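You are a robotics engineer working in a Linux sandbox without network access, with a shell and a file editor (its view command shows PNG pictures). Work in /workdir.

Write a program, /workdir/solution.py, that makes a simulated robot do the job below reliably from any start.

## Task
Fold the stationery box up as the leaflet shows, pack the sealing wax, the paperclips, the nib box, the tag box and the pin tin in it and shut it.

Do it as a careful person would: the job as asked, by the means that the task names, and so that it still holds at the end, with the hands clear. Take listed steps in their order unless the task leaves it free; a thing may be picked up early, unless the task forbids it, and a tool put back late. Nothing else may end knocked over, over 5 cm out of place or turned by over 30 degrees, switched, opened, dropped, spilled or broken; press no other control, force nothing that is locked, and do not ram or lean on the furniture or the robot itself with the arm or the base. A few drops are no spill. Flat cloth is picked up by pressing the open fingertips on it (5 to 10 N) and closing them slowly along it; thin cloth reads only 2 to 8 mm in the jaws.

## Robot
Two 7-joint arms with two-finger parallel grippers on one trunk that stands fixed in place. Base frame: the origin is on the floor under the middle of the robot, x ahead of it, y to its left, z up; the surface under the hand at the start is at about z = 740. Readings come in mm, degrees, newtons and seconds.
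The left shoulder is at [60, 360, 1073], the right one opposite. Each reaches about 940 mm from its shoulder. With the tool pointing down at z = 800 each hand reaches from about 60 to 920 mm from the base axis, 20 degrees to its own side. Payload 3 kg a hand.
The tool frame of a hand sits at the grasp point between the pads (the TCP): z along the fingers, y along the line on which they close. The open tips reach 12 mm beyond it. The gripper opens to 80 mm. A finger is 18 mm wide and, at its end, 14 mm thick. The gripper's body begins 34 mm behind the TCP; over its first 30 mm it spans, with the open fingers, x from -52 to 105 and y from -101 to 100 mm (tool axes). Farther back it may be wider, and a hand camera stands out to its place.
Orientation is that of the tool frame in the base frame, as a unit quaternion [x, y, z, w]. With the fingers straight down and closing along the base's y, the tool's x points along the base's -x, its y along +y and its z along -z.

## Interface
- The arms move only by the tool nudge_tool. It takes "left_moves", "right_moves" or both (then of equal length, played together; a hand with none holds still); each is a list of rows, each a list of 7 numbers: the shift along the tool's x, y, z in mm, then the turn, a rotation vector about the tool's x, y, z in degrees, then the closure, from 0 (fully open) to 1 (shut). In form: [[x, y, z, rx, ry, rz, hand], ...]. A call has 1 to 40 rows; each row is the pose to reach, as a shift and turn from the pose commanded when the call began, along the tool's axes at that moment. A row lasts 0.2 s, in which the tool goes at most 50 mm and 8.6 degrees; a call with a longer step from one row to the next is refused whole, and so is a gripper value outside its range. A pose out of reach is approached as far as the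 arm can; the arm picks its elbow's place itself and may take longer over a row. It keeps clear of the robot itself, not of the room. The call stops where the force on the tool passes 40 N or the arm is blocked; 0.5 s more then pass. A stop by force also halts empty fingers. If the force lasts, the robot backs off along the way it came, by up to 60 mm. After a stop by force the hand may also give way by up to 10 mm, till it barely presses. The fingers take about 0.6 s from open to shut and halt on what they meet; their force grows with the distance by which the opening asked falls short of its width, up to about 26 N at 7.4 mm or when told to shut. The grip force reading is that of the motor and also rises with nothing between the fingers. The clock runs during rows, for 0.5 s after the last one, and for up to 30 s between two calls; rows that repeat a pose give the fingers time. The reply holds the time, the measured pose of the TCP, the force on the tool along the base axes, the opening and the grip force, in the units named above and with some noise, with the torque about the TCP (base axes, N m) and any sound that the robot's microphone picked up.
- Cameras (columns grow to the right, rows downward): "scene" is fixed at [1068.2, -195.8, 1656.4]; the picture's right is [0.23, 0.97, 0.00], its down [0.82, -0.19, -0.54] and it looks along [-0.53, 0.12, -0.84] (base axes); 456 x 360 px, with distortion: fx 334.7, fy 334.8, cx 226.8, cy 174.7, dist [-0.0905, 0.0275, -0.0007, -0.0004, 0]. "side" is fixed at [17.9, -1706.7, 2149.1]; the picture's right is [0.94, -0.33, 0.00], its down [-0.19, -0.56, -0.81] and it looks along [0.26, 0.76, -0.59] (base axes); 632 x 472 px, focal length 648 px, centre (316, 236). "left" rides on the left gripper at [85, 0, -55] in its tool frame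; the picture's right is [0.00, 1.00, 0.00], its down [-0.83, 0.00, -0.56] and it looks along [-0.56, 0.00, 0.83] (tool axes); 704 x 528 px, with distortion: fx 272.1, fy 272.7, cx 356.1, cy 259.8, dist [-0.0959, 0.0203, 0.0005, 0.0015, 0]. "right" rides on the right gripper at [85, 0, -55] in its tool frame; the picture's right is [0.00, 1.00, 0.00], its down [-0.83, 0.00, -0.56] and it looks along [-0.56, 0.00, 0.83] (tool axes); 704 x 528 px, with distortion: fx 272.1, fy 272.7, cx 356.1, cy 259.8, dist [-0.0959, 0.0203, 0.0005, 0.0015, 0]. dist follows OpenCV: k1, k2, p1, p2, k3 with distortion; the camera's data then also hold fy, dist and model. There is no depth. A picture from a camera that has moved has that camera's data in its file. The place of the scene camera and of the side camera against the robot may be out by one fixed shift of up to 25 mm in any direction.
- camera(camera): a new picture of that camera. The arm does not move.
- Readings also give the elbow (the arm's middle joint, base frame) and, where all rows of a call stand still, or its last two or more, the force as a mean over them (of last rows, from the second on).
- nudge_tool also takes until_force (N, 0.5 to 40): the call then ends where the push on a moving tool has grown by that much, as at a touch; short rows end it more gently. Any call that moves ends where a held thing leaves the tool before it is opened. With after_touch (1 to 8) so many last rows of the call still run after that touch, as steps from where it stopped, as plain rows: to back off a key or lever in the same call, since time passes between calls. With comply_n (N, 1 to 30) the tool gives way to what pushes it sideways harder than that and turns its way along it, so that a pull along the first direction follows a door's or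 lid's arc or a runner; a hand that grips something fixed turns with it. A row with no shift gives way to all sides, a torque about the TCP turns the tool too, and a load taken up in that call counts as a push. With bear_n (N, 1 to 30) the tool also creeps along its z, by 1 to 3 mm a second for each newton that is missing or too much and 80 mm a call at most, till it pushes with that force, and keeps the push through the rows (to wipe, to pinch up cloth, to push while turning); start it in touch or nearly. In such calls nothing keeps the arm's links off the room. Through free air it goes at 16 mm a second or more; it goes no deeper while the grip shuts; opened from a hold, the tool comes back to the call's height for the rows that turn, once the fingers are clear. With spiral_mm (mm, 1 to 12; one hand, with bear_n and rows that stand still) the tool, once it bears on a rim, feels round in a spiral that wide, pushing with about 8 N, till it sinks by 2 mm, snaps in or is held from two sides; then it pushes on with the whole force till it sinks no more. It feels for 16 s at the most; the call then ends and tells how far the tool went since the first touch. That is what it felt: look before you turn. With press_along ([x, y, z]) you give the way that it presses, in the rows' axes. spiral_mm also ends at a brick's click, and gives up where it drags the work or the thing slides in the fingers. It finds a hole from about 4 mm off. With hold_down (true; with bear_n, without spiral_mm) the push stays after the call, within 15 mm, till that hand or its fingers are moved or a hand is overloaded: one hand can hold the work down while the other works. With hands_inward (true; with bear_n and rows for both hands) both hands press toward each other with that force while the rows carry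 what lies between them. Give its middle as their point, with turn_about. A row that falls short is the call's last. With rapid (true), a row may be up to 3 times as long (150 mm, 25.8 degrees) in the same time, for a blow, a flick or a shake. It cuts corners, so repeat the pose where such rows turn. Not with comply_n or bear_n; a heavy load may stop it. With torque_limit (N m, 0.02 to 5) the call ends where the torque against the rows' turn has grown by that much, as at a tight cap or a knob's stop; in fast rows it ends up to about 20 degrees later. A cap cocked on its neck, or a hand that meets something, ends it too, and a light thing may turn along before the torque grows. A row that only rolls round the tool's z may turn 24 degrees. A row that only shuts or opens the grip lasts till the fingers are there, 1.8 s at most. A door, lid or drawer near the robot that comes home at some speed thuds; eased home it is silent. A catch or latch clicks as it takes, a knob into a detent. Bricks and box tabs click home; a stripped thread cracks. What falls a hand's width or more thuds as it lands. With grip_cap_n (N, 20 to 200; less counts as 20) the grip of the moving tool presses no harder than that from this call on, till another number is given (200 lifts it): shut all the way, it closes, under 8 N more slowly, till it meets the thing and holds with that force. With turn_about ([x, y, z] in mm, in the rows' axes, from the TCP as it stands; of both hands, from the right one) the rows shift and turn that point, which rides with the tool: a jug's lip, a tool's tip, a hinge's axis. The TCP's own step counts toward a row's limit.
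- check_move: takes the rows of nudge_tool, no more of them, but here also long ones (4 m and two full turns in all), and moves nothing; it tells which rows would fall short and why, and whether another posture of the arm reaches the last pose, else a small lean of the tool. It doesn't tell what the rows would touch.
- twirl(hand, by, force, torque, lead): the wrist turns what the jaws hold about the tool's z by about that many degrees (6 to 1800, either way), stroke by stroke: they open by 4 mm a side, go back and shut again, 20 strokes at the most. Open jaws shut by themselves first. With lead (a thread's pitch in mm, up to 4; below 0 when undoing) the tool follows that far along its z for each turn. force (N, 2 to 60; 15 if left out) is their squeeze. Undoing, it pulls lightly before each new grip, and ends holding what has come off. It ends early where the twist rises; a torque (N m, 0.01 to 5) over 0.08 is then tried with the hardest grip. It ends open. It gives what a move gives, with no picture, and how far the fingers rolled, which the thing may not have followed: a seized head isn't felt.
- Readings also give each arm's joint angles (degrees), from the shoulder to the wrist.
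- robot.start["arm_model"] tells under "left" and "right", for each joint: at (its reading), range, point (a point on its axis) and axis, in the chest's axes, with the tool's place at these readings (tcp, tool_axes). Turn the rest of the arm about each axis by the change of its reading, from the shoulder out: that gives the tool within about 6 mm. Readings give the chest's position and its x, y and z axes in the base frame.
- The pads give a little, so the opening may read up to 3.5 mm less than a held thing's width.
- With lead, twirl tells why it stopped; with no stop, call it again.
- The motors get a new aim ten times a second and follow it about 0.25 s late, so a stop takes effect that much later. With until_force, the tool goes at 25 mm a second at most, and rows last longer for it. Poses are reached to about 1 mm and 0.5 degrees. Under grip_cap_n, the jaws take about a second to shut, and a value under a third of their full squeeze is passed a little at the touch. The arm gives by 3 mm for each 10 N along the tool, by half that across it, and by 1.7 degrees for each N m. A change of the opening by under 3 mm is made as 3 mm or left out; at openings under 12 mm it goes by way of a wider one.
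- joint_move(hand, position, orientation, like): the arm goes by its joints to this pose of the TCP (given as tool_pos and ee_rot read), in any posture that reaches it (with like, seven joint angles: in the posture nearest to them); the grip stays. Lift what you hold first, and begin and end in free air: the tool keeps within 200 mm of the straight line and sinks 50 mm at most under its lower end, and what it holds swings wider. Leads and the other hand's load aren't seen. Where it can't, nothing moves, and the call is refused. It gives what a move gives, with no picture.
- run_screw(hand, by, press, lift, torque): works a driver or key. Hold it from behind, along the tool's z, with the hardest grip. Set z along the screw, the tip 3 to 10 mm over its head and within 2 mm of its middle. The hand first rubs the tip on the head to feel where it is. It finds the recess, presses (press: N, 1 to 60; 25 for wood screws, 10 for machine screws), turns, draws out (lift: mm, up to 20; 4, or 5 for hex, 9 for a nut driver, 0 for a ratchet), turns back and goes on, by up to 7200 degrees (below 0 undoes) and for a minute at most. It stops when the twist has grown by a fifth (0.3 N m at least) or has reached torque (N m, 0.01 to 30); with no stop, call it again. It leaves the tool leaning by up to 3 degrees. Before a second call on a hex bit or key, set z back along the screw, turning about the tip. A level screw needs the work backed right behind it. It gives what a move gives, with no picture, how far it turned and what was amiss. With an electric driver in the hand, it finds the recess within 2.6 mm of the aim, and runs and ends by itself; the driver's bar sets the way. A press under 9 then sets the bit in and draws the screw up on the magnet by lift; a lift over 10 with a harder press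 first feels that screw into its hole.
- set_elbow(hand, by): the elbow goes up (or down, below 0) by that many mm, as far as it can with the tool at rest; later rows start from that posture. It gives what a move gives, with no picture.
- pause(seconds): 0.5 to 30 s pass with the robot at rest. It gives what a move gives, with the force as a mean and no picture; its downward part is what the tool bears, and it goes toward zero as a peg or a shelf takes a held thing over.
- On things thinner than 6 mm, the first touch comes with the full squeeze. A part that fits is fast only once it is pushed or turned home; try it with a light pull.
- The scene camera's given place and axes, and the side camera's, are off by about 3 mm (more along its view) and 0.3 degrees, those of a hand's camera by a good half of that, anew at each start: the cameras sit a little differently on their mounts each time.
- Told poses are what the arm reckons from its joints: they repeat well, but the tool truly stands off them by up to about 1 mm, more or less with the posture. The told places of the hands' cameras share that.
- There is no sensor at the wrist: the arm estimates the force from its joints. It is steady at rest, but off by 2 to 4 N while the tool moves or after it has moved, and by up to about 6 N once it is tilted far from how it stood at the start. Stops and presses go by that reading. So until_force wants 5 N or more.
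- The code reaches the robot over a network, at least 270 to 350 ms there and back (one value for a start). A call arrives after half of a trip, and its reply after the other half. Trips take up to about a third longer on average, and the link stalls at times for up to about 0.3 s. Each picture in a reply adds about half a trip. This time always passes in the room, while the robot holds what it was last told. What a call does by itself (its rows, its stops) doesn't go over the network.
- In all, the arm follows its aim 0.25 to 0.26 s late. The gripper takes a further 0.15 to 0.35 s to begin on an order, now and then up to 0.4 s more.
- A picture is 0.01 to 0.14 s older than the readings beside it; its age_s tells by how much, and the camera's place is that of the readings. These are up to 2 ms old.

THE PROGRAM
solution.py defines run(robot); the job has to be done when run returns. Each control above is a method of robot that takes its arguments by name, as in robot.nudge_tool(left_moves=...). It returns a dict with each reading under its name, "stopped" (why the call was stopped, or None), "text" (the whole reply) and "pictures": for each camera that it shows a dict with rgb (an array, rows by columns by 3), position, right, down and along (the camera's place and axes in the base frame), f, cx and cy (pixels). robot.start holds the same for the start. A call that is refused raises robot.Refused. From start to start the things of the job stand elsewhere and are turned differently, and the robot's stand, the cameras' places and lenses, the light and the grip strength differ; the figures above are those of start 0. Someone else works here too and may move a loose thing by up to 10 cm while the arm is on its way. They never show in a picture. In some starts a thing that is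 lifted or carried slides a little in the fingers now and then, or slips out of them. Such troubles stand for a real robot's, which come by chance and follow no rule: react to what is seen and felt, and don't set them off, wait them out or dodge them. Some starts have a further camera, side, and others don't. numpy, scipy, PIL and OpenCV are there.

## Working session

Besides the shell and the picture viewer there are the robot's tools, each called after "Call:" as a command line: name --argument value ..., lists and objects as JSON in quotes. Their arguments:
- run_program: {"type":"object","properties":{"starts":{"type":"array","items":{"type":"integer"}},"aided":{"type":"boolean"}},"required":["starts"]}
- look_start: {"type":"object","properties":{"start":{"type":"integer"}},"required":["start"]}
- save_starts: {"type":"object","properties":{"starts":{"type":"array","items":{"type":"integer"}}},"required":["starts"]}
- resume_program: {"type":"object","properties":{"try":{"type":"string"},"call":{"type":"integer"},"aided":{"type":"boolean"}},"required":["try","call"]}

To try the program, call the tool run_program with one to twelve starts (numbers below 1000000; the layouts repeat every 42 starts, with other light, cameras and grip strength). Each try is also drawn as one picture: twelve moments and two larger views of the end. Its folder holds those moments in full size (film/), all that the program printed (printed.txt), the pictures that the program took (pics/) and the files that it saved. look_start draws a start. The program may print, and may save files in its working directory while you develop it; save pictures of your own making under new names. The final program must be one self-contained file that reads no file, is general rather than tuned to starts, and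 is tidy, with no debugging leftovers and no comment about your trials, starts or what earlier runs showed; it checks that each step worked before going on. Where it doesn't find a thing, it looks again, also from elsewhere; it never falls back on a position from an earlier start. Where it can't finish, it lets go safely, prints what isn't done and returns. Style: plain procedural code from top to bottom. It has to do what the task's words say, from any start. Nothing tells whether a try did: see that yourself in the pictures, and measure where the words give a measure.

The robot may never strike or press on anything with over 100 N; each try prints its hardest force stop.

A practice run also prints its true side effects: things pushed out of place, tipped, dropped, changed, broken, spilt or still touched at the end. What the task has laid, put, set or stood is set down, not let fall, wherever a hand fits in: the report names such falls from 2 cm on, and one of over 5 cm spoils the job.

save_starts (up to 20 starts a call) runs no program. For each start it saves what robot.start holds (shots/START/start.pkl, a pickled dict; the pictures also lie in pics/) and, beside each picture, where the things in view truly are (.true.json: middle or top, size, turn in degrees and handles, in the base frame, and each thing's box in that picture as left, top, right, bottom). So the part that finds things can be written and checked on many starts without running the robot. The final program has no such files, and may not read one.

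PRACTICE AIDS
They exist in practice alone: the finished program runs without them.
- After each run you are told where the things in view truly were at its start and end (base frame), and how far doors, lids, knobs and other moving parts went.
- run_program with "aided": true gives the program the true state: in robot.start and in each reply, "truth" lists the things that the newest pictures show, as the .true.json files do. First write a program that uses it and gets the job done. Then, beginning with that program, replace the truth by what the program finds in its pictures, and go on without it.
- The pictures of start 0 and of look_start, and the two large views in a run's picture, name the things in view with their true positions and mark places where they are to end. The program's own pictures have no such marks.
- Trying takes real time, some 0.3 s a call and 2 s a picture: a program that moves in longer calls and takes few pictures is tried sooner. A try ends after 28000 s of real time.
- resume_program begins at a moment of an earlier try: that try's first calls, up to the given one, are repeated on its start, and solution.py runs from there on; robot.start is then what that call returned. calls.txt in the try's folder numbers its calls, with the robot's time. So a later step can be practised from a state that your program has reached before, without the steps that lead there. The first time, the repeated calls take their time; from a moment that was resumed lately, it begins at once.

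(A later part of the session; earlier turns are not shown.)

Call:
run_program --starts '[166,208]' --aided true

```text
start 166: the program ran to its end; ended at 254 s after 130 calls; force stops 0; side effects: none; picture: runs/099_start166/film.png
truly, at the start (base frame, mm): stationery box middle [678.0, -5.0, 741.0], turned 33.0 degrees; sealing wax middle [658.0, -252.0, 749.0], turned 104.0 degrees; stationery box inside top [677.0, -4.0, 743.0], turned 33.0 degrees; paperclips middle [755.0, -266.0, 750.0], turned 157.0 degrees; nib box middle [626.0, 412.0, 749.0], turned -143.0 degrees; tag box middle [717.0, 535.0, 749.0], turned -70.0 degrees; pin tin middle [898.0, -131.0, 750.0], turned -55.0 degrees; stationery box lid flap middle [511.0, 247.0, 741.0], turned to 0.0 degrees (shut 90.0, open 0.0); stationery box lid middle [564.0, 167.0, 741.0], turned to -0.0 degrees (shut 90.0, open 0.0); stationery box left lid wing middle [470.0, 109.0, 741.0], turned to 0.0 degrees (shut 90.0, open 0.0); stationery box right lid wing middle [655.0, 230.0, 741.0], turned to 0.0 degrees (shut 90.0, open 0.0); stationery box left front ear middle [636.0, -161.0, 741.0], turned to -0.0 degrees (shut 90.0, open 0.0); stationery box back wall middle [619.0, 83.0, 741.0], turned to -0.0 degrees (shut 90.0, open 0.0); stationery box left back ear middle [519.0, 16.0, 741.0], turned to 0.0 degrees (shut 90.0, open 0.0); stationery box left side middle [577.0, -72.0, 741.0], turned to 0.0 degrees (shut 90.0, open 0.0); stationery box right back ear middle [720.0, 149.0, 741.0], turned to 0.0 degrees (shut 90.0, open 0.0)
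truly, at the end (base frame, mm): stationery box middle [629.0, -70.0, 742.0], turned 5.0 degrees; sealing wax middle [751.0, -410.0, 749.0], turned 104.0 degrees; stationery box inside top [629.0, -68.0, 743.0], turned 5.0 degrees; paperclips middle [785.0, -310.0, 750.0], turned 157.0 degrees; nib box middle [626.0, 412.0, 749.0], turned -143.0 degrees; tag box middle [717.0, 535.0, 749.0], turned -70.0 degrees; pin tin middle [664.0, -427.0, 750.0], turned -55.0 degrees; stationery box left front ear middle [519.0, -188.0, 742.0], turned to 0.0 degrees (shut 90.0, open 0.0); stationery box lid flap middle [601.0, 231.0, 742.0], turned to 0.0 degrees (shut 90.0, open 0.0); stationery box inner wall middle [644.0, -229.0, 742.0], turned to -0.0 degrees (shut 90.0, open 0.0); stationery box wall top middle [641.0, -203.0, 742.0], turned to 0.0 degrees (shut 90.0, open 0.0); stationery box left lid wing middle [500.0, 128.0, 742.0], turned to 0.0 degrees (shut 90.0, open 0.0); stationery box front wall middle [639.0, -175.0, 742.0], turned to 0.0 degrees (shut 90.0, open 0.0); stationery box lid middle [610.0, 135.0, 741.0], turned to 0.0 degrees (shut 90.0, open 0.0); stationery box left side middle [509.0, -81.0, 742.0], turned to 0.0 degrees (shut 90.0, open 0.0); stationery box right lid wing middle [720.0, 149.0, 742.0], turned to 0.0 degrees (shut 90.0, open 0.0)
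truly, parts that move: stationery box lid flap turns from 90 (shut) to 0 (open) degrees: 0 at the start, 0 to 0 on the way, 0 at the end; stationery box lid turns from 90 (shut) to 0 (open) degrees: -0 at the start, -0 to -0 on the way, 0 at the end; stationery box left lid wing turns from 90 (shut) to 0 (open) degrees: 0 at the start, 0 to 0 on the way, 0 at the end; stationery box right lid wing turns from 90 (shut) to 0 (open) degrees: 0 at the start, 0 to 0 on the way, 0 at the end; stationery box left front ear turns from 90 (shut) to 0 (open) degrees: -0 at the start, -0 to -0 on the way, 0 at the end; stationery box back wall turns from 90 (shut) to 0 (open) degrees: -0 at the start, -0.1 to -0 on the way, -0 at the end; stationery box left back ear turns from 90 (shut) to 0 (open) degrees: 0 at the start, 0 to 0 on the way, 0 at the end; stationery box left side turns from 90 (shut) to 0 (open) degrees: 0 at the start, 0 to 0 on the way, 0 at the end

start 208: the program ran to its end; ended at 255 s after 131 calls; force stops 0; side effects: none; picture: runs/099_start208/film.png
truly, at the start (base frame, mm): stationery box middle [678.0, -5.0, 741.0], turned 33.0 degrees; sealing wax middle [658.0, -252.0, 749.0], turned 104.0 degrees; stationery box inside top [677.0, -4.0, 743.0], turned 33.0 degrees; paperclips middle [755.0, -265.0, 750.0], turned 157.0 degrees; nib box middle [626.0, 412.0, 749.0], turned -143.0 degrees; tag box middle [717.0, 535.0, 749.0], turned -70.0 degrees; pin tin middle [898.0, -131.0, 750.0], turned -55.0 degrees; stationery box lid flap middle [511.0, 247.0, 741.0], turned to 0.0 degrees (shut 90.0, open 0.0); stationery box right lid wing middle [655.0, 230.0, 741.0], turned to 0.0 degrees (shut 90.0, open 0.0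); stationery box lid middle [564.0, 167.0, 741.0], turned to -0.0 degrees (shut 90.0, open 0.0); stationery box right back ear middle [720.0, 149.0, 741.0], turned to 0.0 degrees (shut 90.0, open 0.0); stationery box left lid wing middle [470.0, 109.0, 741.0], turned to 0.0 degrees (shut 90.0, open 0.0); stationery box back wall middle [619.0, 83.0, 741.0], turned to -0.0 degrees (shut 90.0, open 0.0); stationery box left back ear middle [519.0, 16.0, 741.0], turned to 0.0 degrees (shut 90.0, open 0.0); stationery box right side middle [778.0, 61.0, 741.0], turned to 0.0 degrees (shut 90.0, open 0.0)
truly, at the end (base frame, mm): stationery box middle [636.0, -72.0, 742.0], turned 3.0 degrees; sealing wax middle [749.0, -410.0, 749.0], turned 104.0 degrees; stationery box inside top [636.0, -70.0, 743.0], turned 3.0 degrees; paperclips middle [785.0, -314.0, 750.0], turned 157.0 degrees; nib box middle [626.0, 412.0, 749.0], turned -143.0 degrees; tag box middle [717.0, 535.0, 749.0], turned -70.0 degrees; pin tin middle [664.0, -427.0, 750.0], turned -55.0 degrees; stationery box left front ear middle [522.0, -186.0, 742.0], turned to 0.0 degrees (shut 90.0, open 0.0); stationery box lid flap middle [620.0, 230.0, 742.0], turned to 0.0 degrees (shut 90.0, open 0.0); stationery box left lid wing middle [515.0, 131.0, 742.0], turned to 0.0 degrees (shut 90.0, open 0.0); stationery box inner wall middle [645.0, -232.0, 742.0], turned to 0.0 degrees (shut 90.0, open 0.0); stationery box wall top middle [644.0, -205.0, 742.0], turned to 0.0 degrees (shut 90.0, open 0.0); stationery box front wall middle [642.0, -177.0, 742.0], turned to 0.0 degrees (shut 90.0, open 0.0); stationery box lid middle [625.0, 134.0, 741.0], turned to 0.0 degrees (shut 90.0, open 0.0); stationery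 box left side middle [516.0, -78.0, 742.0], turned to 0.0 degrees (shut 90.0, open 0.0); stationery box left back ear middle [510.0, 27.0, 742.0], turned to 0.0 degrees (shut 90.0, open 0.0)
truly, parts that move: stationery box lid flap turns from 90 (shut) to 0 (open) degrees: 0 at the start, 0 to 0 on the way, 0 at the end; stationery box right lid wing turns from 90 (shut) to 0 (open) degrees: 0 at the start, 0 to 0 on the way, 0 at the end; stationery box lid turns from 90 (shut) to 0 (open) degrees: -0 at the start, -0 to -0 on the way, 0 at the end; stationery box right back ear turns from 90 (shut) to 0 (open) degrees: 0 at the start, 0 to 0 on the way, 0 at the end; stationery box left lid wing turns from 90 (shut) to 0 (open) degrees: 0 at the start, 0 to 0 on the way, 0 at the end; stationery box back wall turns from 90 (shut) to 0 (open) degrees: -0 at the start, -0 to -0 on the way, -0 at the end; stationery box left back ear turns from 90 (shut) to 0 (open) degrees: 0 at the start, 0 to 0 on the way, 0 at the end; stationery box right side turns from 90 (shut) to 0 (open) degrees: 0 at the start, 0 to 0 on the way, 0 at the end
```

```bash
cd /workdir && for s in 166 208; do grep -A32 -m1 "DO.*pin tin" runs/099_start$s/log.txt | grep -v look_down | cut -c1-200; done
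```

```text
DO 48 shove right pin tin [114.4 -226.9 10.0]
  49 101s shove>come_over |l [13.9 273.0 252.8] F[0 2 0] w80 |r [119.1 -227.3 209.5] F[0 1 2] | 
  50 103s _>shove |r [119.4 -228.0 59.4] F[1 0 2] | 
  51 106s shove>lower |r [120.5 -228.2 24.3] F[-2  1  9] | 
  52 107s shove>lower |r [120.7 -228.2 24.3] F[-4  2 16] | 
  53 111s _>shove |r [99.0 -221.2 24.2] F[ 4 -1 16] | 
   ~ 53 pin tin free [878.0 -137.0 10.0 0.0] was [898.0 -131.0 10.0 0.0]
THINGS 59 pin tin [91.3 -219.2 10.0] yaw147 tilt0 err[-0.2 0.1 0.0 0.0] 0.1s
SEEN 59 pin tin [91.3 -219.2 10.0] yaw147 tilt0 err[-0.2 0.1 0.0 0.0] 2.3s
MARK 59 122s down [11  4  0] [12 -9  6]
DO 59 put_aside right pin tin [91.3 -219.2 10.0]
  60 128s pick>come_over |l [14.4 272.8 252.9] F[0 2 1] w80 |r [91.0 -218.0 208.7] F[0 0 2] w80 | 
  62 130s put_aside>pick |r [92.5 -220.2 63.4] F[0 0 2] w58 | 
  64 133s put_aside>pick |r [93.0 -219.2 48.6] F[ 1 -1  1] w58 | 
  65 135s pick>lower |r [93.1 -218.7 14.4] F[1 0 1] w58 | 
  66 136s pick>lower |r [93.1 -219.0 8.6] F[0 1 2] w58 | 
  67 138s pick>set_width |r [93.1 -219.4 8.8] F[0 0 2] w43 g22 | 
   = 67 pin tin held [1.0 -0.4 10.3 0.0]
  68 144s put_aside>carry |l [14.2 273.0 252.9] F[-1  1  1] w80 |r [-242.4 -341.9 28.4] F[0 1 1] w43 | 
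  69 145s put_aside>lower |r [-242.7 -343.3 14.3] F[1 0 0] w43 | 
  70 146s put_aside>lower |r [-243.0 -343.4 9.2] F[1 0 1] w43 | 
  71 148s let_go>set_width |r [-243.1 -343.4 9.2] F[1 0 0] w50 g0 | 
   = 71 pin tin free [664.0 -427.0 10.0 0.0]
  72 150s put_aside>let_go |r [-243.4 -342.8 38.7] F[1 0 1] w50 | 
SEEN 78 pin tin [-245.2 -343.6 10.0] yaw164 tilt0 err[-0.2 -0.3 0.0 0.0] 2.0s
MARK 78 161s down [11  4  0] [-25   5  -2]
  79 168s drag>hover |l [45.7 320.8 252.9] F[0 0 0] w80 |r [-1.1 -64.9 88.1] F[-1 -2  0] | 
DO 48 shove right pin tin [114.9 -226.4 10.0]
  49 101s shove>come_over |l [14.1 271.9 253.1] F[ 0  1 -1] w80 |r [120.0 -229.1 210.9] F[-1 -1 -2] | 
  50 103s _>shove |r [120.2 -228.5 61.2] F[-2  1 -2] | 
  51 106s shove>lower |r [121.1 -228.9 25.3] F[-1 -2  4] | 
  52 107s shove>lower |r [121.6 -229.0 25.0] F[-6  0 11] | 
  53 111s _>shove |r [100.1 -221.1 25.3] F[ 4 -1 10] | 
   ~ 53 pin tin free [878.0 -136.0 10.0 0.0] was [898.0 -131.0 10.0 0.0]
   ~ 54 pin tin free [875.0 -137.0 10.0 0.0] was [878.0 -136.0 10.0 0.0]
THINGS 59 pin tin [90.6 -217.8 10.0] yaw153 tilt0 err[0.0 1.3 0.0 0.0] 0.1s
SEEN 59 pin tin [90.6 -217.8 10.0] yaw153 tilt0 err[0.0 1.3 0.0 0.0] 2.3s
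MARK 59 122s down [11  4  0] [ -4  15 -11]
DO 59 put_aside right pin tin [90.6 -217.8 10.0]
  60 127s pick>come_over |l [13.8 272.3 252.8] F[0 1 1] w80 |r [90.4 -219.1 210.5] F[-1  0  0] w80 | 
  62 130s put_aside>pick |r [91.8 -217.6 63.2] F[-2  0  0] w58 | 
  64 132s put_aside>pick |r [91.8 -218.6 48.5] F[-1  0 -1] w58 | 
  65 135s pick>lower |r [91.4 -218.2 14.5] F[ 1  1 -1] w58 | 
  66 136s pick>lower |r [91.3 -218.1 8.9] F[ 1  0 -1] w58 | 
  67 138s pick>set_width |r [91.3 -218.1 9.0] F[ 1  1 -1] w43 g24 | 
   = 67 pin tin held [0.7 -1.2 10.6 0.0]
  68 143s put_aside>carry |l [14.1 272.1 252.7] F[1 1 0] w80 |r [-245.1 -341.0 29.2] F[-1  2 -2] w43 | 
  69 145s put_aside>lower |r [-244.2 -342.7 13.9] F[-2  1 -2] w43 | 
  70 146s put_aside>lower |r [-244.1 -343.0 9.3] F[-2  0 -3] w43 | 
  71 148s let_go>set_width |r [-244.5 -342.8 8.2] F[-2  1 -2] w49 g0 | 
   = 71 pin tin free [664.0 -427.0 10.0 0.0]
  72 150s put_aside>let_go |r [-244.3 -342.2 38.5] F[ 0  0 -1] w49 | 
SEEN 78 pin tin [-245.2 -343.0 10.0] yaw118 tilt0 err[0.8 1.0 0.0 0.0] 2.1s
MARK 78 160s down [11  4  0] [-52  34 -15]
```

```bash
cd /workdir; ls; cat src/90_run.py; cat src/45_blank.py
```

```text
brief.sh
build.py
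data.py
dev.py
e.py
ed.py
errs.sh
exp.py
exp_049.py
exp_056.py
exp_059.py
exp_061.py
exp_070.py
exp_front.py
exp_front2.py
exp_sides.py
geo.py
last.sh
lay.py
lib.py
lib_old.py
lifts.py
m_arm.py
m_drag.py
m_drop.py
m_edge.py
m_front.py
m_lock.py
m_pack.py
m_place.py
m_slip.py
m_tip.py
m_under.py
mk.sh
mont.py
packopt.py
peaks.py
pics
runs
shots
solution.py
src
src_077
src_091
src_094
src_096
start0
summ.py
t1.py
td.py
th.py
tl.py
to.py
tp.py
ts.py
tt.py
tv.py
tw.py

# ------------------------------------------------------------------ the job

def begin(robot):
    job.robot, job.reply = robot, robot.start
    job.aim = {hand: measured(hand) for hand in SIDE_OF}
    job.table_tint, job.mount, job.things, job.packed = {}, {}, {}, set()
    job.clicks, job.rolled, job.least_room = 0, False, -CARD_GIVES
    job.box = dict.fromkeys(BOX_STEPS, 0)
    move_both({hand: [job.aim[hand]] for hand in SIDE_OF}, grip_cap_n=GRIP_FORCE)


def run(robot):
    begin(robot)
    stages = {'finding the things': find_everything, 'placing the blank': place_blank,
              'folding the box': fold_box, 'packing it': pack_things, 'shutting it': shut_box}
    try:
        for what, stage in list(stages.items()):
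            stage()
            del stages[what]
        print('The box is folded, packed and shut.')
    except (Trouble, robot.Refused) as trouble:
        print(f"Stopped, because {trouble}. Not done: {', '.join(stages)}.")
        with suppress(Trouble, robot.Refused):
            go_home()


# -------------------------------------------------------- placing the blank

DRAG_POINTS = np.array([(0., -65., 0.), (0., 210., 0.)])
TRAIL = 600


def support(state, points):
    """How far points of the blank are from the table's edge, as far as that matters."""
    return np.minimum(at_points(job.to_edge, in_base(state, points)), 55)


def room_round(state):
    return job.to_obstacle[footprint(solids_of('box', state))].min()


def working_place():
    """Where the blank lies square between the arms, well on the table and in the open."""
    def cost(state):
        least = support(state, [(x, y, 0) for x in (-SIDE_X, SIDE_X) for y in (-180, 300)]).min()
        return (abs(state['x'] - 570) + 5 * abs(state['yaw'] - square) + 10 * max(25 - least, 0)
                + 1.5 * (55 - least) * (state['x'] < 630) + 3 * max(80 - room_round(state), 0))

    square = 180 * round(job.box['yaw'] / 180)
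    return min(({'x': x, 'y': -70 * cos_sin(square)[0], 'yaw': square + askew}
                for x in range(500, 700, 10) for askew in range(-8, 9, 2)), key=cost)


def dragged(state, end, way):
    """The states that the blank goes through in a drag: it follows like a trailer of length TRAIL."""
    states = []
    for _ in range(5):
        point = in_base(state, DRAG_POINTS[end]) + way / 5
        sideways = way / 5 @ frame_of(state)[1][:, 0]
        yaw = state['yaw'] + np.degrees(sideways / TRAIL) * (-1 if end else 1)
        x, y, _ = point - turn(UP, yaw) @ DRAG_POINTS[end]
        state = {'x': x, 'y': y, 'yaw': yaw}
        states.append(state)
    return states


def next_stroke(state, goal):
    """The drag that gains most and keeps the blank on the table and in the open; None at the goal."""
    ways = in_base(goal, DRAG_POINTS) - in_base(state, DRAG_POINTS)
    to_lid = frame_of(state)[1][:, 1]
    best, stroke = -np.inf, None
    for end, longest, veer in product((0, 1), (170, 100, 50), (0, 15, -15, 30, -30)):
        length = np.linalg.norm(ways[end])
        way = turn(UP, veer) @ ways[end] * longest / max(length, longest)
        course = dragged(state, end, way)
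        gain = (length - np.linalg.norm(ways[end] - way) + 0.4 * way @ to_lid * (1 if end else -1)
                + 10 * support(course[-1], DRAG_POINTS).min()
                + 20 * min(15, *map(room_round, course)))
        if length > 10 and gain > best:
            spots = [DRAG_POINTS[end] + aside * EX for aside in (0, 25, -25, 50, -50, 70, -70)]
            best, stroke = gain, (spots[np.argmax(np.minimum(support(state, spots), 35))], way, course)
    return stroke


def swept_to(goal):
    """The cells that the blank sweeps on its way to the goal."""
    states = [job.box]
    for _ in range(12):
        stroke = next_stroke(states[-1], goal)
        if not stroke:
            break
        states += stroke[2]
    return footprint([solid for state in states[1:] for solid in solids_of('box', state)])


def drag(point, way, course):
    """Drags a point of the blank under a lightly pressing fingertip, allowing for its slip."""
    hand = hand_at(point)
    stance = point, attitude(near_side(), unit(near_side() + unit(point)), 15), 0
    hover({hand: standing(*stance), other(hand): home_of(other(hand), standing(*stance))})
    press(hand, standing(*stance), 8)
    move(hand, job.aim[hand]._replace(position=job.aim[hand].position + 1.12 * way), step=9, rest=1)
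    job.box = course[-1]


def place_blank():
    goal = working_place()
    for _ in range(20):
        make_room(room_for_folding(goal) | (distance_to(swept_to(goal)) < 15))
        stroke = next_stroke(job.box, goal)
        if not stroke:
            return
        attempt(drag, *stroke)
        look_from_home()
    raise Trouble('the blank does not slide into place')
```

```bash
cd /workdir; cat src/40_things.py
```

```text
# ---------------------------------------------------- things and the table

SHOULDERS = {hand: vec(60, 360 * side, 1073) for hand, side in SIDE_OF.items()}
EASY_REACH = 770
TRAVEL_HEIGHT = 220
CARD_GIVES = 4

# Kept free around the blank: spans toward the robot and toward the lid.
LANES = ((-300, -45), (-100, 200)), ((-45, 45), (-310, 365)), ((45, 190), (-175, 365))


def from_shoulder(hand, points):
    return (points - SHOULDERS[hand]) * vec(1, 1, 0)


def within_reach(hand, pose):
    """Whether the arm reaches the pose with the palm and the camera clear of the table."""
    wrist = (pose.position - SHOULDERS[hand]) @ pose.axes - vec(0, 0, 210)
    stretch = np.hypot(np.hypot(*wrist[:2]) - 88, wrist[2])
    return stretch < 712 and np.vstack(hand_solids(pose)[2:])[:, 2].min() > TABLE + 14


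def survey(ahead=0):
    """Views of the whole table from three poses of each hand."""
    views = []
    for x, y, z, outward in ((480, 250, 350, False), (600, 260, 300, True), (520, 230, 265, False)):
        move_both({hand: [Pose(vec(x + ahead, 60 + side * y, TABLE + z),
                               attitude(side * EY if outward else -EX), 80)]
                   for hand, side in SIDE_OF.items()}, rest=1)
        views += [take_view(hand) for hand in SIDE_OF]
    return views


def find_everything():
    for ahead in (0, -60, 30):
        views = survey(ahead)
        try:
            find_blank(views)
        except Trouble as trouble:
            print(f'Looking again: {trouble}.')
            continue
        find_table(views)
        find_things(views, THINGS)
        if len(job.things) == len(THINGS):
            return
    raise Trouble('the blank or one of the things cannot be found')


def look_from_home(expected=None):
    """Measures the box and the loose things, from further poses if one is not in view."""
    go_home()
    missing = find_things(look(expected), [name for name in THINGS if name not in job.packed])
    if missing:
        missing = find_things(survey(), missing)
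        go_home()
    if missing:
        raise Trouble(f'the {missing[0]} cannot be found')


def look_down(hand, name):
    """Measures, from three poses around the hand's place, how the thing and its neighbours lie."""
    spot, views = job.aim[hand].position, []
    for ahead, outward in ((55, 0), (-30, -130), (-30, 140)):
        position = vec(spot[0] + ahead, spot[1] + SIDE_OF[hand] * outward, TABLE + TRAVEL_HEIGHT)
        reach = from_shoulder(hand, position)
        position += unit(reach) * np.clip(np.linalg.norm(reach), 340, EASY_REACH - 20) - reach
        pose = Pose(position, attitude(-EX), 80)
        move_both({hand: [above(job.aim[hand], TRAVEL_HEIGHT), pose],
                   other(hand): [home_of(other(hand), pose)]}, rest=1)
        views.append(take_view(hand))
    if abs(in_box(spot)[:2]).max() < 130:
        measure_box(views)
    find_things(views, [neighbour for neighbour, state in job.things.items()
                        if np.linalg.norm((frame_of(state)[0] - spot)[:2]) < 130])
    if find_things(views, [name], tumbled=True):
        look_from_home()


def room_for_hand(pose, obstacles, closing=0):
    """How far the hand keeps from the obstacles as it comes straight down to the pose and closes."""
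    solids = zip(hand_solids(pose), hand_solids(raised(pose, 150)),
                 hand_solids(pose._replace(width=pose.width - closing)))
    return room_between(map(np.vstack, solids), obstacles)


def reaching(hand, point, camera):
    """Tool axes for a point on the table: upright, or leaning back if the point is far off."""
    reach = from_shoulder(hand, point)
    inward = -camera @ unit(reach)
    lean = max(np.linalg.norm(reach) - EASY_REACH, 0) / 3.3 / max(abs(inward), 0.1)
    return attitude(camera, camera, np.sign(inward) * min(lean, 34))


def best_grip(hand, name, ways):
    """The best grip on a thing, with the fingers closing along one of those of its axes."""
    middle, thing_axes = frame_of(job.things[name])
    corners, obstacles = solids_of(name, job.things[name])[0], obstacles_to(name)
    if name == 'pin tin':
        cameras, shares = [turn(UP, angle) @ EX for angle in range(0, 360, 10)], [0]
    else:
        cameras = [sign * unit(np.cross(UP, thing_axes[:, way])) for way in ways for sign in (1, -1)
                   if abs(thing_axes[2, way]) < 0.8]
        shares = [0, 0.5, -0.5]
    grips = [Grip(-np.inf, -np.inf, 0, None)]
    for camera, share, spare in product(cameras, shares, (14, 7)):
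        axes = reaching(hand, middle, camera)
        size, span = np.ptp(corners @ axes[:, 1]), np.ptp(corners @ camera)
        comfort = camera @ unit(vec(-1, SIDE_OF[hand], 0))
        if comfort < -0.26 or size + spare > 80:
            continue
        tips = middle + share * (span - 28) * camera + (9 * abs(axes[2, 0]) - 5) * UP
        pose = Pose(tips - axes @ TIP, axes, size + spare)
        if not within_reach(hand, pose):
            continue
        room = room_for_hand(pose, obstacles, spare - 2)
        askew = abs(thing_axes[2] @ np.round(thing_axes.T @ axes[:, 1]))
        score = (20 * min(room, 2) + 5 * min(room, 8) + 10 * comfort + 3 * spare
                 - 60 * abs(axes[2, 0]) - 50 * abs(share) - size / 4 - 40 * askew)
        grips.append(Grip(score, room, size, pose))
    return max(grips, key=lambda grip: grip.score)


def is_level(name):
    return abs(frame_of(job.things[name])[1][2, 2]) > 0.99


def stands_on_edge(name):
    """Whether the thing stands on a narrow side outside the box."""
    middle, axes = frame_of(job.things[name])
    return abs(axes[2, 2]) < 0.3 and abs(in_box(middle)[:2]).max() > SIDE_X


def come_over(hand, pose):
    move_both({hand: [above(job.aim[hand], TRAVEL_HEIGHT), above(pose, TRAVEL_HEIGHT)],
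               other(hand): [home_of(other(hand), pose)]})


def pick(hand, name, ways):
    """Comes down over the thing, looking at it on the way, and grips it."""
    grip = best_grip(hand, name, ways)
    come_over(hand, grip.pose._replace(width=80))
    for height in (55, 40):
        sync(hand)
        state = fit_thing([take_view(hand)], name, [job.things[name]])
        if not state or np.linalg.norm(frame_of(state)[0] - frame_of(job.things[name])[0]) > 12:
            raise Trouble(f'the {name} has moved')
        job.things[name] = state
        grip = best_grip(hand, name, ways)
        if grip.room < job.least_room - 2:
            raise Trouble(f'there is no room for the fingers beside the {name}')
        move(hand, raised(grip.pose, height))
    if lower(hand, grip.pose) > 5:
        job.least_room = min(grip.room + 2, 1)
        raise Trouble(f'a finger met something beside the {name}')
    sizes = vec(grip.size) if is_level(name) else vec(grip.size, *THINGS[name])
    if abs(set_width(hand, 0) + 1 - sizes).min() > 4:
        set_width(hand, grip.pose.width)
        raise Trouble(f'the {name} is not square in the fingers')


def carry(hand, *path):
    move_both({hand: path, other(hand): [home_of(other(hand), path[-1])]}, step=36)
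    sync(hand)
    check_load(hand)


def check_load(hand):
    if measured(hand).width < 14:
        raise Trouble('a thing has slipped from the fingers')


def put_aside(hand, name, busy):
    """Carries the thing low over the table to the nearest free place within easy reach."""
    radius = np.hypot(*THINGS[name][:2]) / 2
    reach = np.linalg.norm(from_shoulder(hand, GRID), axis=2)
    lacking = np.max([radius + 12 - distance_to(busy), radius + 20 - job.to_edge,
                      radius + 30 - distance_to(footprint(others_than(name))),
                      130 - job.to_obstacle, 380 - reach, reach + 40 - EASY_REACH,
                      150 - SIDE_OF[hand] * GRID[..., 1], np.zeros(reach.shape)], axis=0)
    way = np.linalg.norm(GRID - frame_of(job.things[name])[0], axis=2)
    place = GRID.reshape(-1, 3)[np.argmin(50 * lacking + way)] + THINGS[name][2] / 2 * UP
    pick(hand, name, (0, 1, 2))
    start = job.aim[hand]
    end = start._replace(position=start.position + place - frame_of(job.things[name])[0])
    hanging = 0 if is_level(name) else 35
    height = passing_height(start.position, end.position) + hanging
    carry(hand, above(raised(start, 10), height), above(end, height), raised(end, 20 + hanging))
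    lower(hand, end)
    let_go(hand)


def shove(hand, name):
    """Slides the thing under the fingertips to where it is easier to grip, or tips it off its edge."""
    def openness(way):
        to_edge, to_stand = (at_points(chart, corners + 20 * way).min()
                             for chart in (job.to_edge, job.to_obstacle))
        reach = np.linalg.norm(from_shoulder(hand, middle + 20 * way))
        return 0.1 * to_edge + 0.4 * min(to_stand, 110) - max(reach, EASY_REACH) + sum(
            min(room_between([corners + by * way], obstacles), 25) for by in (6, 12, 20))

    middle, axes = frame_of(job.things[name])
    corners, obstacles = solids_of(name, job.things[name])[0], obstacles_to(name)
    top = corners[:, 2].max()
    if stands_on_edge(name):
        ways = [sign * unit(axes[:, 2] * vec(1, 1, 0)) for sign in (1, -1)]
        behind, depth, stroke = 36, 7, 48
    else:
        ways = [turn(UP, angle) @ EX for angle in range(0, 360, 15)]
        behind, depth, stroke = 5, top - middle[2], 25
    way = max(ways, key=openness)
    cameras = -unit(from_shoulder(hand, middle)), -EX, SIDE_OF[hand] * EY
    poses = [Pose(vec(*middle[:2], top + 9 * abs(tool[2, 0])) - tool @ TIP - behind * way, tool, 0)
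             for tool in (reaching(hand, middle, camera) for camera in cameras)]
    pose = max(poses, key=lambda pose: (within_reach(hand, pose), room_for_hand(pose, obstacles)))
    job.least_room = -CARD_GIVES
    come_over(hand, pose)
    move(hand, raised(pose, 35))
    lower(hand, raised(pose, -depth))
    pressing = raised(job.aim[hand], -2)
    move(hand, pressing, pressing._replace(position=pressing.position + stroke * way), step=2,
         until_force=16)


def handle(hand, name, busy, place=None):
    """Packs the thing, puts it aside or shoves it, whichever can be done; then looks at it."""
    job.packed.discard(name)
    if place is not None and can_pack(hand, name):
        attempt(pack, hand, name, place)
    elif best_grip(hand, name, (0, 1, 2)).room > job.least_room and not stands_on_edge(name):
        attempt(put_aside, hand, name, busy)
    else:
        attempt(shove, hand, name)
    release(hand)
    look_down(hand, name)


def room_for_folding(state):
    """The cells that the card and the hands take up while a blank in that place is folded."""
    flat = {key: state[key] for key in BOX_STEPS}
    lanes = [in_base(flat, [x * near_side() + y * EY for x, y in product(*spans)]) for spans in LANES]
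    return footprint(lanes) | (distance_to(footprint(solids_of('box', flat))) < 35)


def make_room(busy):
    """Puts aside the things that lie in the busy cells."""
    for _ in range(16):
        names = [name for name, state in job.things.items()
                 if (footprint(solids_of(name, state)) & busy).any()]
        if not names:
            return
        name = max(names, key=lambda name: abs(job.things[name]['y']))
        handle('left' if job.things[name]['y'] > 0 else 'right', name, busy)
    raise Trouble('there is no room to fold the box')
```

```bash
cd /workdir; cat src/30_motion.py; cat src/60_pack.py
```

```text
# ------------------------------------------------------------------ motion

TIP = vec(0, 0, 12)
GRIP_FORCE = 25
HOME_POSTURE = vec(5, -4, 10, 133, 0, 51, 15)


def attitude(camera, toward=EX, lean=0):
    """Tool axes with the fingers down and the camera on one side, the hand leaning over."""
    return turn(np.cross(UP, toward), lean) @ np.column_stack([camera, np.cross(camera, UP), -UP])


def corner(axes, direction, width=0):
    """The corner of the fingertips that lies farthest in a direction."""
    corners = [vec(x, y * (14 + width / 2), 12) for x in (-9, 9) for y in (-1, 1)]
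    return max(corners, key=lambda point: direction @ axes @ point)


def touching(point, axes, width=0, part=TIP):
    """The pose that puts a part of the fingers at a point of the box frame."""
    origin, box_axes = frame_of(job.box)
    return Pose(origin + box_axes @ (point - axes @ part), box_axes @ axes, width)


def standing(point, axes, width):
    """The pose that stands the fingertips on the flat card around a point."""
    lowest = (axes @ (corner(axes, -UP, width) - TIP))[2]
    return touching(point + (CARD - lowest) * UP, axes, width)


def raised(pose, by):
    return pose._replace(position=pose.position + by * UP)


def above(pose, height):
    return raised(pose, max(0, TABLE + height - pose.position[2]))


def hand_at(end):
    """The hand on whose side an end of the box lies."""
    return 'left' if (frame_of(job.box)[1] @ end)[1] > 0 else 'right'


def near_side():
    return -EX * np.sign(frame_of(job.box)[1][0, 0])


def measured(hand):
    return Pose(vec(*job.reply[hand + '_tool_pos']),
                Rotation.from_quat(job.reply[hand + '_ee_rot']).as_matrix(),
                job.reply[hand + '_grip_width'])


def sync(*hands):
    """Takes the measured poses as the commanded ones; the hands must be free of load."""
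    for hand in hands:
        job.aim[hand] = measured(hand)._replace(width=job.aim[hand].width)


def poses_along(hand, path, step):
    """Poses about a step apart along the path. Quick moves ease into each of its poses.

    In a half turn the camera goes round the outside, as the wrist cannot turn it inward.
    """
    poses, start = [], job.aim[hand]
    for end in path:
        way = end.position - start.position
        twist = Rotation.from_matrix(end.axes @ start.axes.T).as_rotvec(degrees=True)
        halfway = turn(twist, 0.5) @ start.axes
        if np.linalg.norm(twist) > 120 and SIDE_OF[hand] * halfway[1, 0] < -0.5:
            twist -= 360 * unit(twist)
        count = int(max(np.linalg.norm(way) / step, np.linalg.norm(twist) / min(step, 8))) + 1
        paces = [1] * count
        if step >= 15 and np.linalg.norm(way) > 5:
            paces[-1:] = 0.55, 0.27, 0.13, 0.05
        poses += [Pose(start.position + part * way, turn(twist, part) @ start.axes, end.width)
                  for part in np.cumsum(paces) / count]
        start = end
    return poses


def row_to(pose, start):
    shift = start.axes.T @ (pose.position - start.position)
    twist = Rotation.from_matrix(start.axes.T @ pose.axes).as_rotvec(degrees=True)
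    return [float(value) for value in (*shift, *twist, max(1 - pose.width / 80, 0))]


def move_both(paths, step=44, rest=0, **options):
    """Moves the hands along their paths; returns whether a touch that was felt for ended it."""
    tracks = {hand: poses_along(hand, path, step) for hand, path in paths.items()}
    count = max(map(len, tracks.values())) + rest
    for first in range(0, count, 40):
        part = {hand: (poses + count * poses[-1:])[first:min(first + 40, count)]
                for hand, poses in tracks.items()}
        rows = {hand + '_moves': [row_to(pose, job.aim[hand]) for pose in poses]
                for hand, poses in part.items()}
        try:
            job.reply = job.robot.nudge_tool(**rows, **options)
        except job.robot.Refused as refusal:
            raise Trouble(refusal) from None
        job.aim.update({hand: poses[-1] for hand, poses in part.items()})
        job.clicks += job.reply['text'].count('click')
        why = job.reply['stopped'] or ('out of reach' if 'out of reach' in job.reply['text'] else '')
        if why:
            sync(*SIDE_OF)
            if 'as much as was asked' in why:
                return True
            wait(1)
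            raise (Slip if 'left the tool' in why else Trouble)(why)
    return False


def move(hand, *path, **options):
    return move_both({hand: path}, **options)


def squeeze(hand, pose, **options):
    """Moves a hand that has card in its fingers while the other hand holds the box down.

    Card that gives way ends the move and the other hand's push, so both are taken up again.
    """
    holding = job.aim[other(hand)]
    for _ in range(4):
        try:
            return move(hand, pose, **options)
        except Slip:
            move(other(hand), holding, step=1.5)
    raise Trouble('the fingers keep losing their hold')


def set_width(hand, width):
    """Opens or shuts the fingers, going on if springy card ends the call early."""
    for _ in range(3):
        try:
            move(hand, job.aim[hand]._replace(width=width), rest=3)
            return measured(hand).width
        except Trouble:
            continue
    raise Trouble('the fingers are blocked')


def wait(seconds):
    job.reply = job.robot.pause(seconds=seconds)
    job.clicks += job.reply['text'].count('click')


def attempt(action, *arguments):
    """Does a step and tells whether it ran to its end."""
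    try:
        action(*arguments)
    except Trouble as trouble:
        print(f'A step broke off: {trouble}.')
        return False
    return True


def press(hand, pose, force):
    """Sets the fingertips down gently and leaves them pressing with about that force."""
    move(hand, raised(pose, 4), step=30, rest=1)
    sync(hand)
    unloaded, depth = job.reply[hand + '_force'][2], force / 2.5
    for _ in range(3):
        move(hand, raised(pose, -depth), step=1.5, rest=1)
        missing = force - (job.reply[hand + '_force'][2] - unloaded)
        if abs(missing) < 3:
            break
        depth += np.clip(missing / 2.4, -4, 4)
    if abs(measured(hand).position[2] - pose.position[2]) > 4:
        raise Trouble('the fingers did not land on the card')


def lower(hand, pose):
    """Comes down to the pose, feeling for what is in the way; tells how far it stayed over it."""
    move(hand, raised(pose, 5), step=5, until_force=11)
    move(hand, pose, step=2, until_force=11)
    return job.aim[hand].position[2] - pose.position[2]


def let_go(hand):
    set_width(hand, measured(hand).width + 7)
    move(hand, raised(job.aim[hand], 30), step=8)


def release(hand):
    """Lets go of the card, or sets a thing down on what lies under it, if the hand holds either."""
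    if job.aim[hand].width == 0 and measured(hand).width > 1.5:
        if measured(hand).width > 14:
            lower(hand, raised(job.aim[hand], TABLE + 16 - job.aim[hand].position[2]))
        let_go(hand)


def other(hand):
    return 'left' if hand == 'right' else 'right'


def home_of(hand, clear_of=None):
    """A pose from which the camera overlooks the work, out of the way of the other hand's pose."""
    side = SIDE_OF[hand]
    out = max(230, side * clear_of.position[1] + 350) if clear_of else 230
    return Pose(vec(540, side * out, TABLE + 265), attitude(-EX), 80)


def over_the_box():
    return np.vstack(solids_of('box', job.box))[:, 2].max() - TABLE + 35


def passing_height(start, end):
    """A height at which the fingers, and a thing in them, pass over the box on this way."""
    corners = np.vstack(solids_of('box', job.box))
    gaps = np.linalg.norm((corners[:, None] - np.linspace(start, end, 20))[..., :2], axis=2)
    return corners[gaps.min(axis=1) < 125, 2].max(initial=TABLE + 20) - TABLE + 35


def go_home():
    """Empties the hands and lifts them clear to their homes; a hand far out comes in last."""
    for hand in SIDE_OF:
        release(hand)
    for rise in (max(130, over_the_box()), 230, 265):
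        high = {hand: above(job.aim[hand], rise) for hand in SIDE_OF}
        try:
            move_both({hand: [pose] if abs(pose.position[1]) > 300 else [pose, home_of(hand)]
                       for hand, pose in high.items()})
            move_both({hand: [home_of(hand)] for hand in SIDE_OF})
            break
        except Trouble:
            continue
    else:
        raise Trouble('the hands cannot get clear')
    for hand in SIDE_OF:
        if np.abs(job.reply[hand + '_joint angles'] - HOME_POSTURE).max() > 25:
            job.reply = job.robot.joint_move(
                hand=hand, position=home_of(hand).position.tolist(), like=HOME_POSTURE.tolist(),
                orientation=Rotation.from_matrix(home_of(hand).axes).as_quat().tolist())
    sync(*SIDE_OF)


def hover(poses):
    """Brings the hands over their poses and makes sure that the box is still under them."""
    move_both({hand: [above(pose, 100)] for hand, pose in poses.items()})
    sync(*poses)
    before = frame_of(job.box)[0]
    look()
    if np.linalg.norm(frame_of(job.box)[0] - before) > 15:
        raise Trouble('the box has moved')


# ---------------------------------------------------- packing and shutting

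# In the order of packing: the thing's axis along which it is gripped, how far beyond the middle
# of the box it goes, and its y in the front row and in the back row.
PLACES = {
    'tag box': (1, 45, (-25, 29)),
    'pin tin': (1, 43, (-38, 42)),
    'sealing wax': (1, -37, (0, 4)),
    'nib box': (0, -36, (-43, 47)),
    'paperclips': (0, -34, (-41, 45)),
}


def toward_lid(name):
    return in_box(frame_of(job.things[name])[0])[1]


def packing_plan():
    """The place for each thing. Things from behind the lid go in the front row."""
    rows = {}
    for pair in (('tag box', 'pin tin'), ('nib box', 'paperclips')):
        rows.update(zip(sorted(pair, key=toward_lid), (1, 0)))
    rows['sealing wax'] = rows['nib box']
    return {name: -x * near_side() + ys[rows[name]] * EY + (CARD + THINGS[name][2] / 2) * UP
            for name, (_, x, ys) in PLACES.items()}


def can_pack(hand, name):
    grip = best_grip(hand, name, PLACES[name][:1])
    return is_level(name) and grip.room > job.least_room and grip.pose.axes[2, 2] < -0.999


def pack(hand, name, place):
    """Brings the thing in over the hand's own end of the box and sets it down on the floor."""
    own_end = EY if hand == hand_at(EY) else -EY
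    axes = frame_of(job.box)[1] @ attitude(near_side() if name == 'sealing wax' else own_end)
    obstacles = obstacles_to(name)
    pick(hand, name, PLACES[name][:1])
    start = job.aim[hand]
    load = (solids_of(name, job.things[name])[0] - start.position) @ start.axes @ axes.T
    positions = [in_base(job.box, place + by * EY) - load.mean(axis=0) for by in (0, -2, 2, -4, 4)]
    end = Pose(max(positions, key=lambda at: min(room_between([at + load], obstacles), 3.5)), axes, 0)
    if abs(in_box(start.position)[:2]).max() > SIDE_X:
        gate = end._replace(position=in_base(job.box, place * EX + 145 * own_end))
        height = passing_height(start.position, gate.position)
        carry(hand, above(start, height), above(gate, height), above(end, 84))
    else:
        height = 50 if start.axes[:, 0] @ axes[:, 0] > 0.9 else 95
        carry(hand, above(start, height), above(end, height))
    if lower(hand, end) > 15:
        raise Trouble(f'the {name} does not go down into its place')
    check_load(hand)
    let_go(hand)
    job.packed.add(name)


def is_packed(name, place):
    """Whether the thing was set down and lies at its place, clear of where wings and flap go."""
    corners = in_box(solids_of(name, job.things[name])[0])
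    return (name in job.packed and is_level(name) and abs(corners.mean(axis=0) - place).max() < 7.5
            and abs(corners[:, 0]).max() < 89 and corners[:, 1].min() > -68)


def pack_things():
    plan = packing_plan()
    for _ in range(24):
        left = [name for name, place in plan.items() if not is_packed(name, place)]
        if not left:
            return
        inside = [name for name in left if abs(toward_lid(name)) < WALL_Y]
        name = max(inside, key=lambda name: job.things[name]['z']) if inside else left[0]
        hand = hand_at((toward_lid(name) - WALL_Y) * EY)
        handle(hand, name, room_for_folding(job.box), plan[name])
    raise Trouble(f'the {left[0]} is not in its place in the box')


def on_flap(lid, flap, radius):
    """The pose that pushes on the flap's outer face while the back wall stands upright."""
    point = on_lid(90, lid, LID_LENGTH, 0) + turn(EX, 90 + lid + flap) @ vec(0, radius, -CARD / 2)
    return touching(point, attitude(-EY, -EY, 28), part=HEEL)


def shut_lid():
    """One hand brings the lid over and presses it shut; the other tucks the flap in."""
    hand, helper = hand_at(EY), hand_at(-EY)
    hover({helper: on_side_wall(), hand: behind_lid(14, 1, 160)})
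    pinch(helper, on_side_wall())
    move(hand, behind_lid(*LID_WAY[1]))
    move(hand, *(behind_lid(*place) for place in LID_WAY[2:]), behind_lid(90, 40, 135), step=9)
    set_width(helper, 24)
    waiting = touching(vec(0, -150, 85), attitude(-EY, -EY, 28))
    clear = job.aim[helper].position - 35 * job.aim[helper].axes[:, 2]
    move(helper, job.aim[helper]._replace(position=clear), waiting, step=20)
    move(hand, behind_lid(90, 55, 125), behind_lid(90, 65, 108), behind_lid(90, 71, 95), step=5)
    look({'back': 90, 'lid': 70})
    move_both({hand: [behind_lid(90, 71, 95)], helper: [on_flap(71, 55, 28)]}, step=12)
    move(helper, on_flap(71, 90, 24), on_flap(71, 110, 24), step=3)
    move_both({hand: [behind_lid(90, lid, 95) for lid in range(72, 80)],
               helper: [on_flap(lid, 181 - lid, 24) for lid in range(72, 80)]}, step=4, rest=1)
    move(helper, touching(vec(0, -100, 66), attitude(-EY, -EY, 28)), step=5)
    move_both({hand: [behind_lid(90, lid, 95) for lid in (84, 88, 91, 94.5)]}, step=2.5)
    wait(SETTING_TIME)
    move(hand, raised(job.aim[hand], 20), step=4)


def shut_box():
    look_from_home()
    for _ in range(4):
        attempt(shut_lid)
        job.box.update(back=60, lid=30)
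        go_home()
        wait(3)
        look({'back': 88, 'lid': 90})
        if job.box['back'] + job.box['lid'] > 172:
            return
    raise Trouble('the lid does not stay shut')
```

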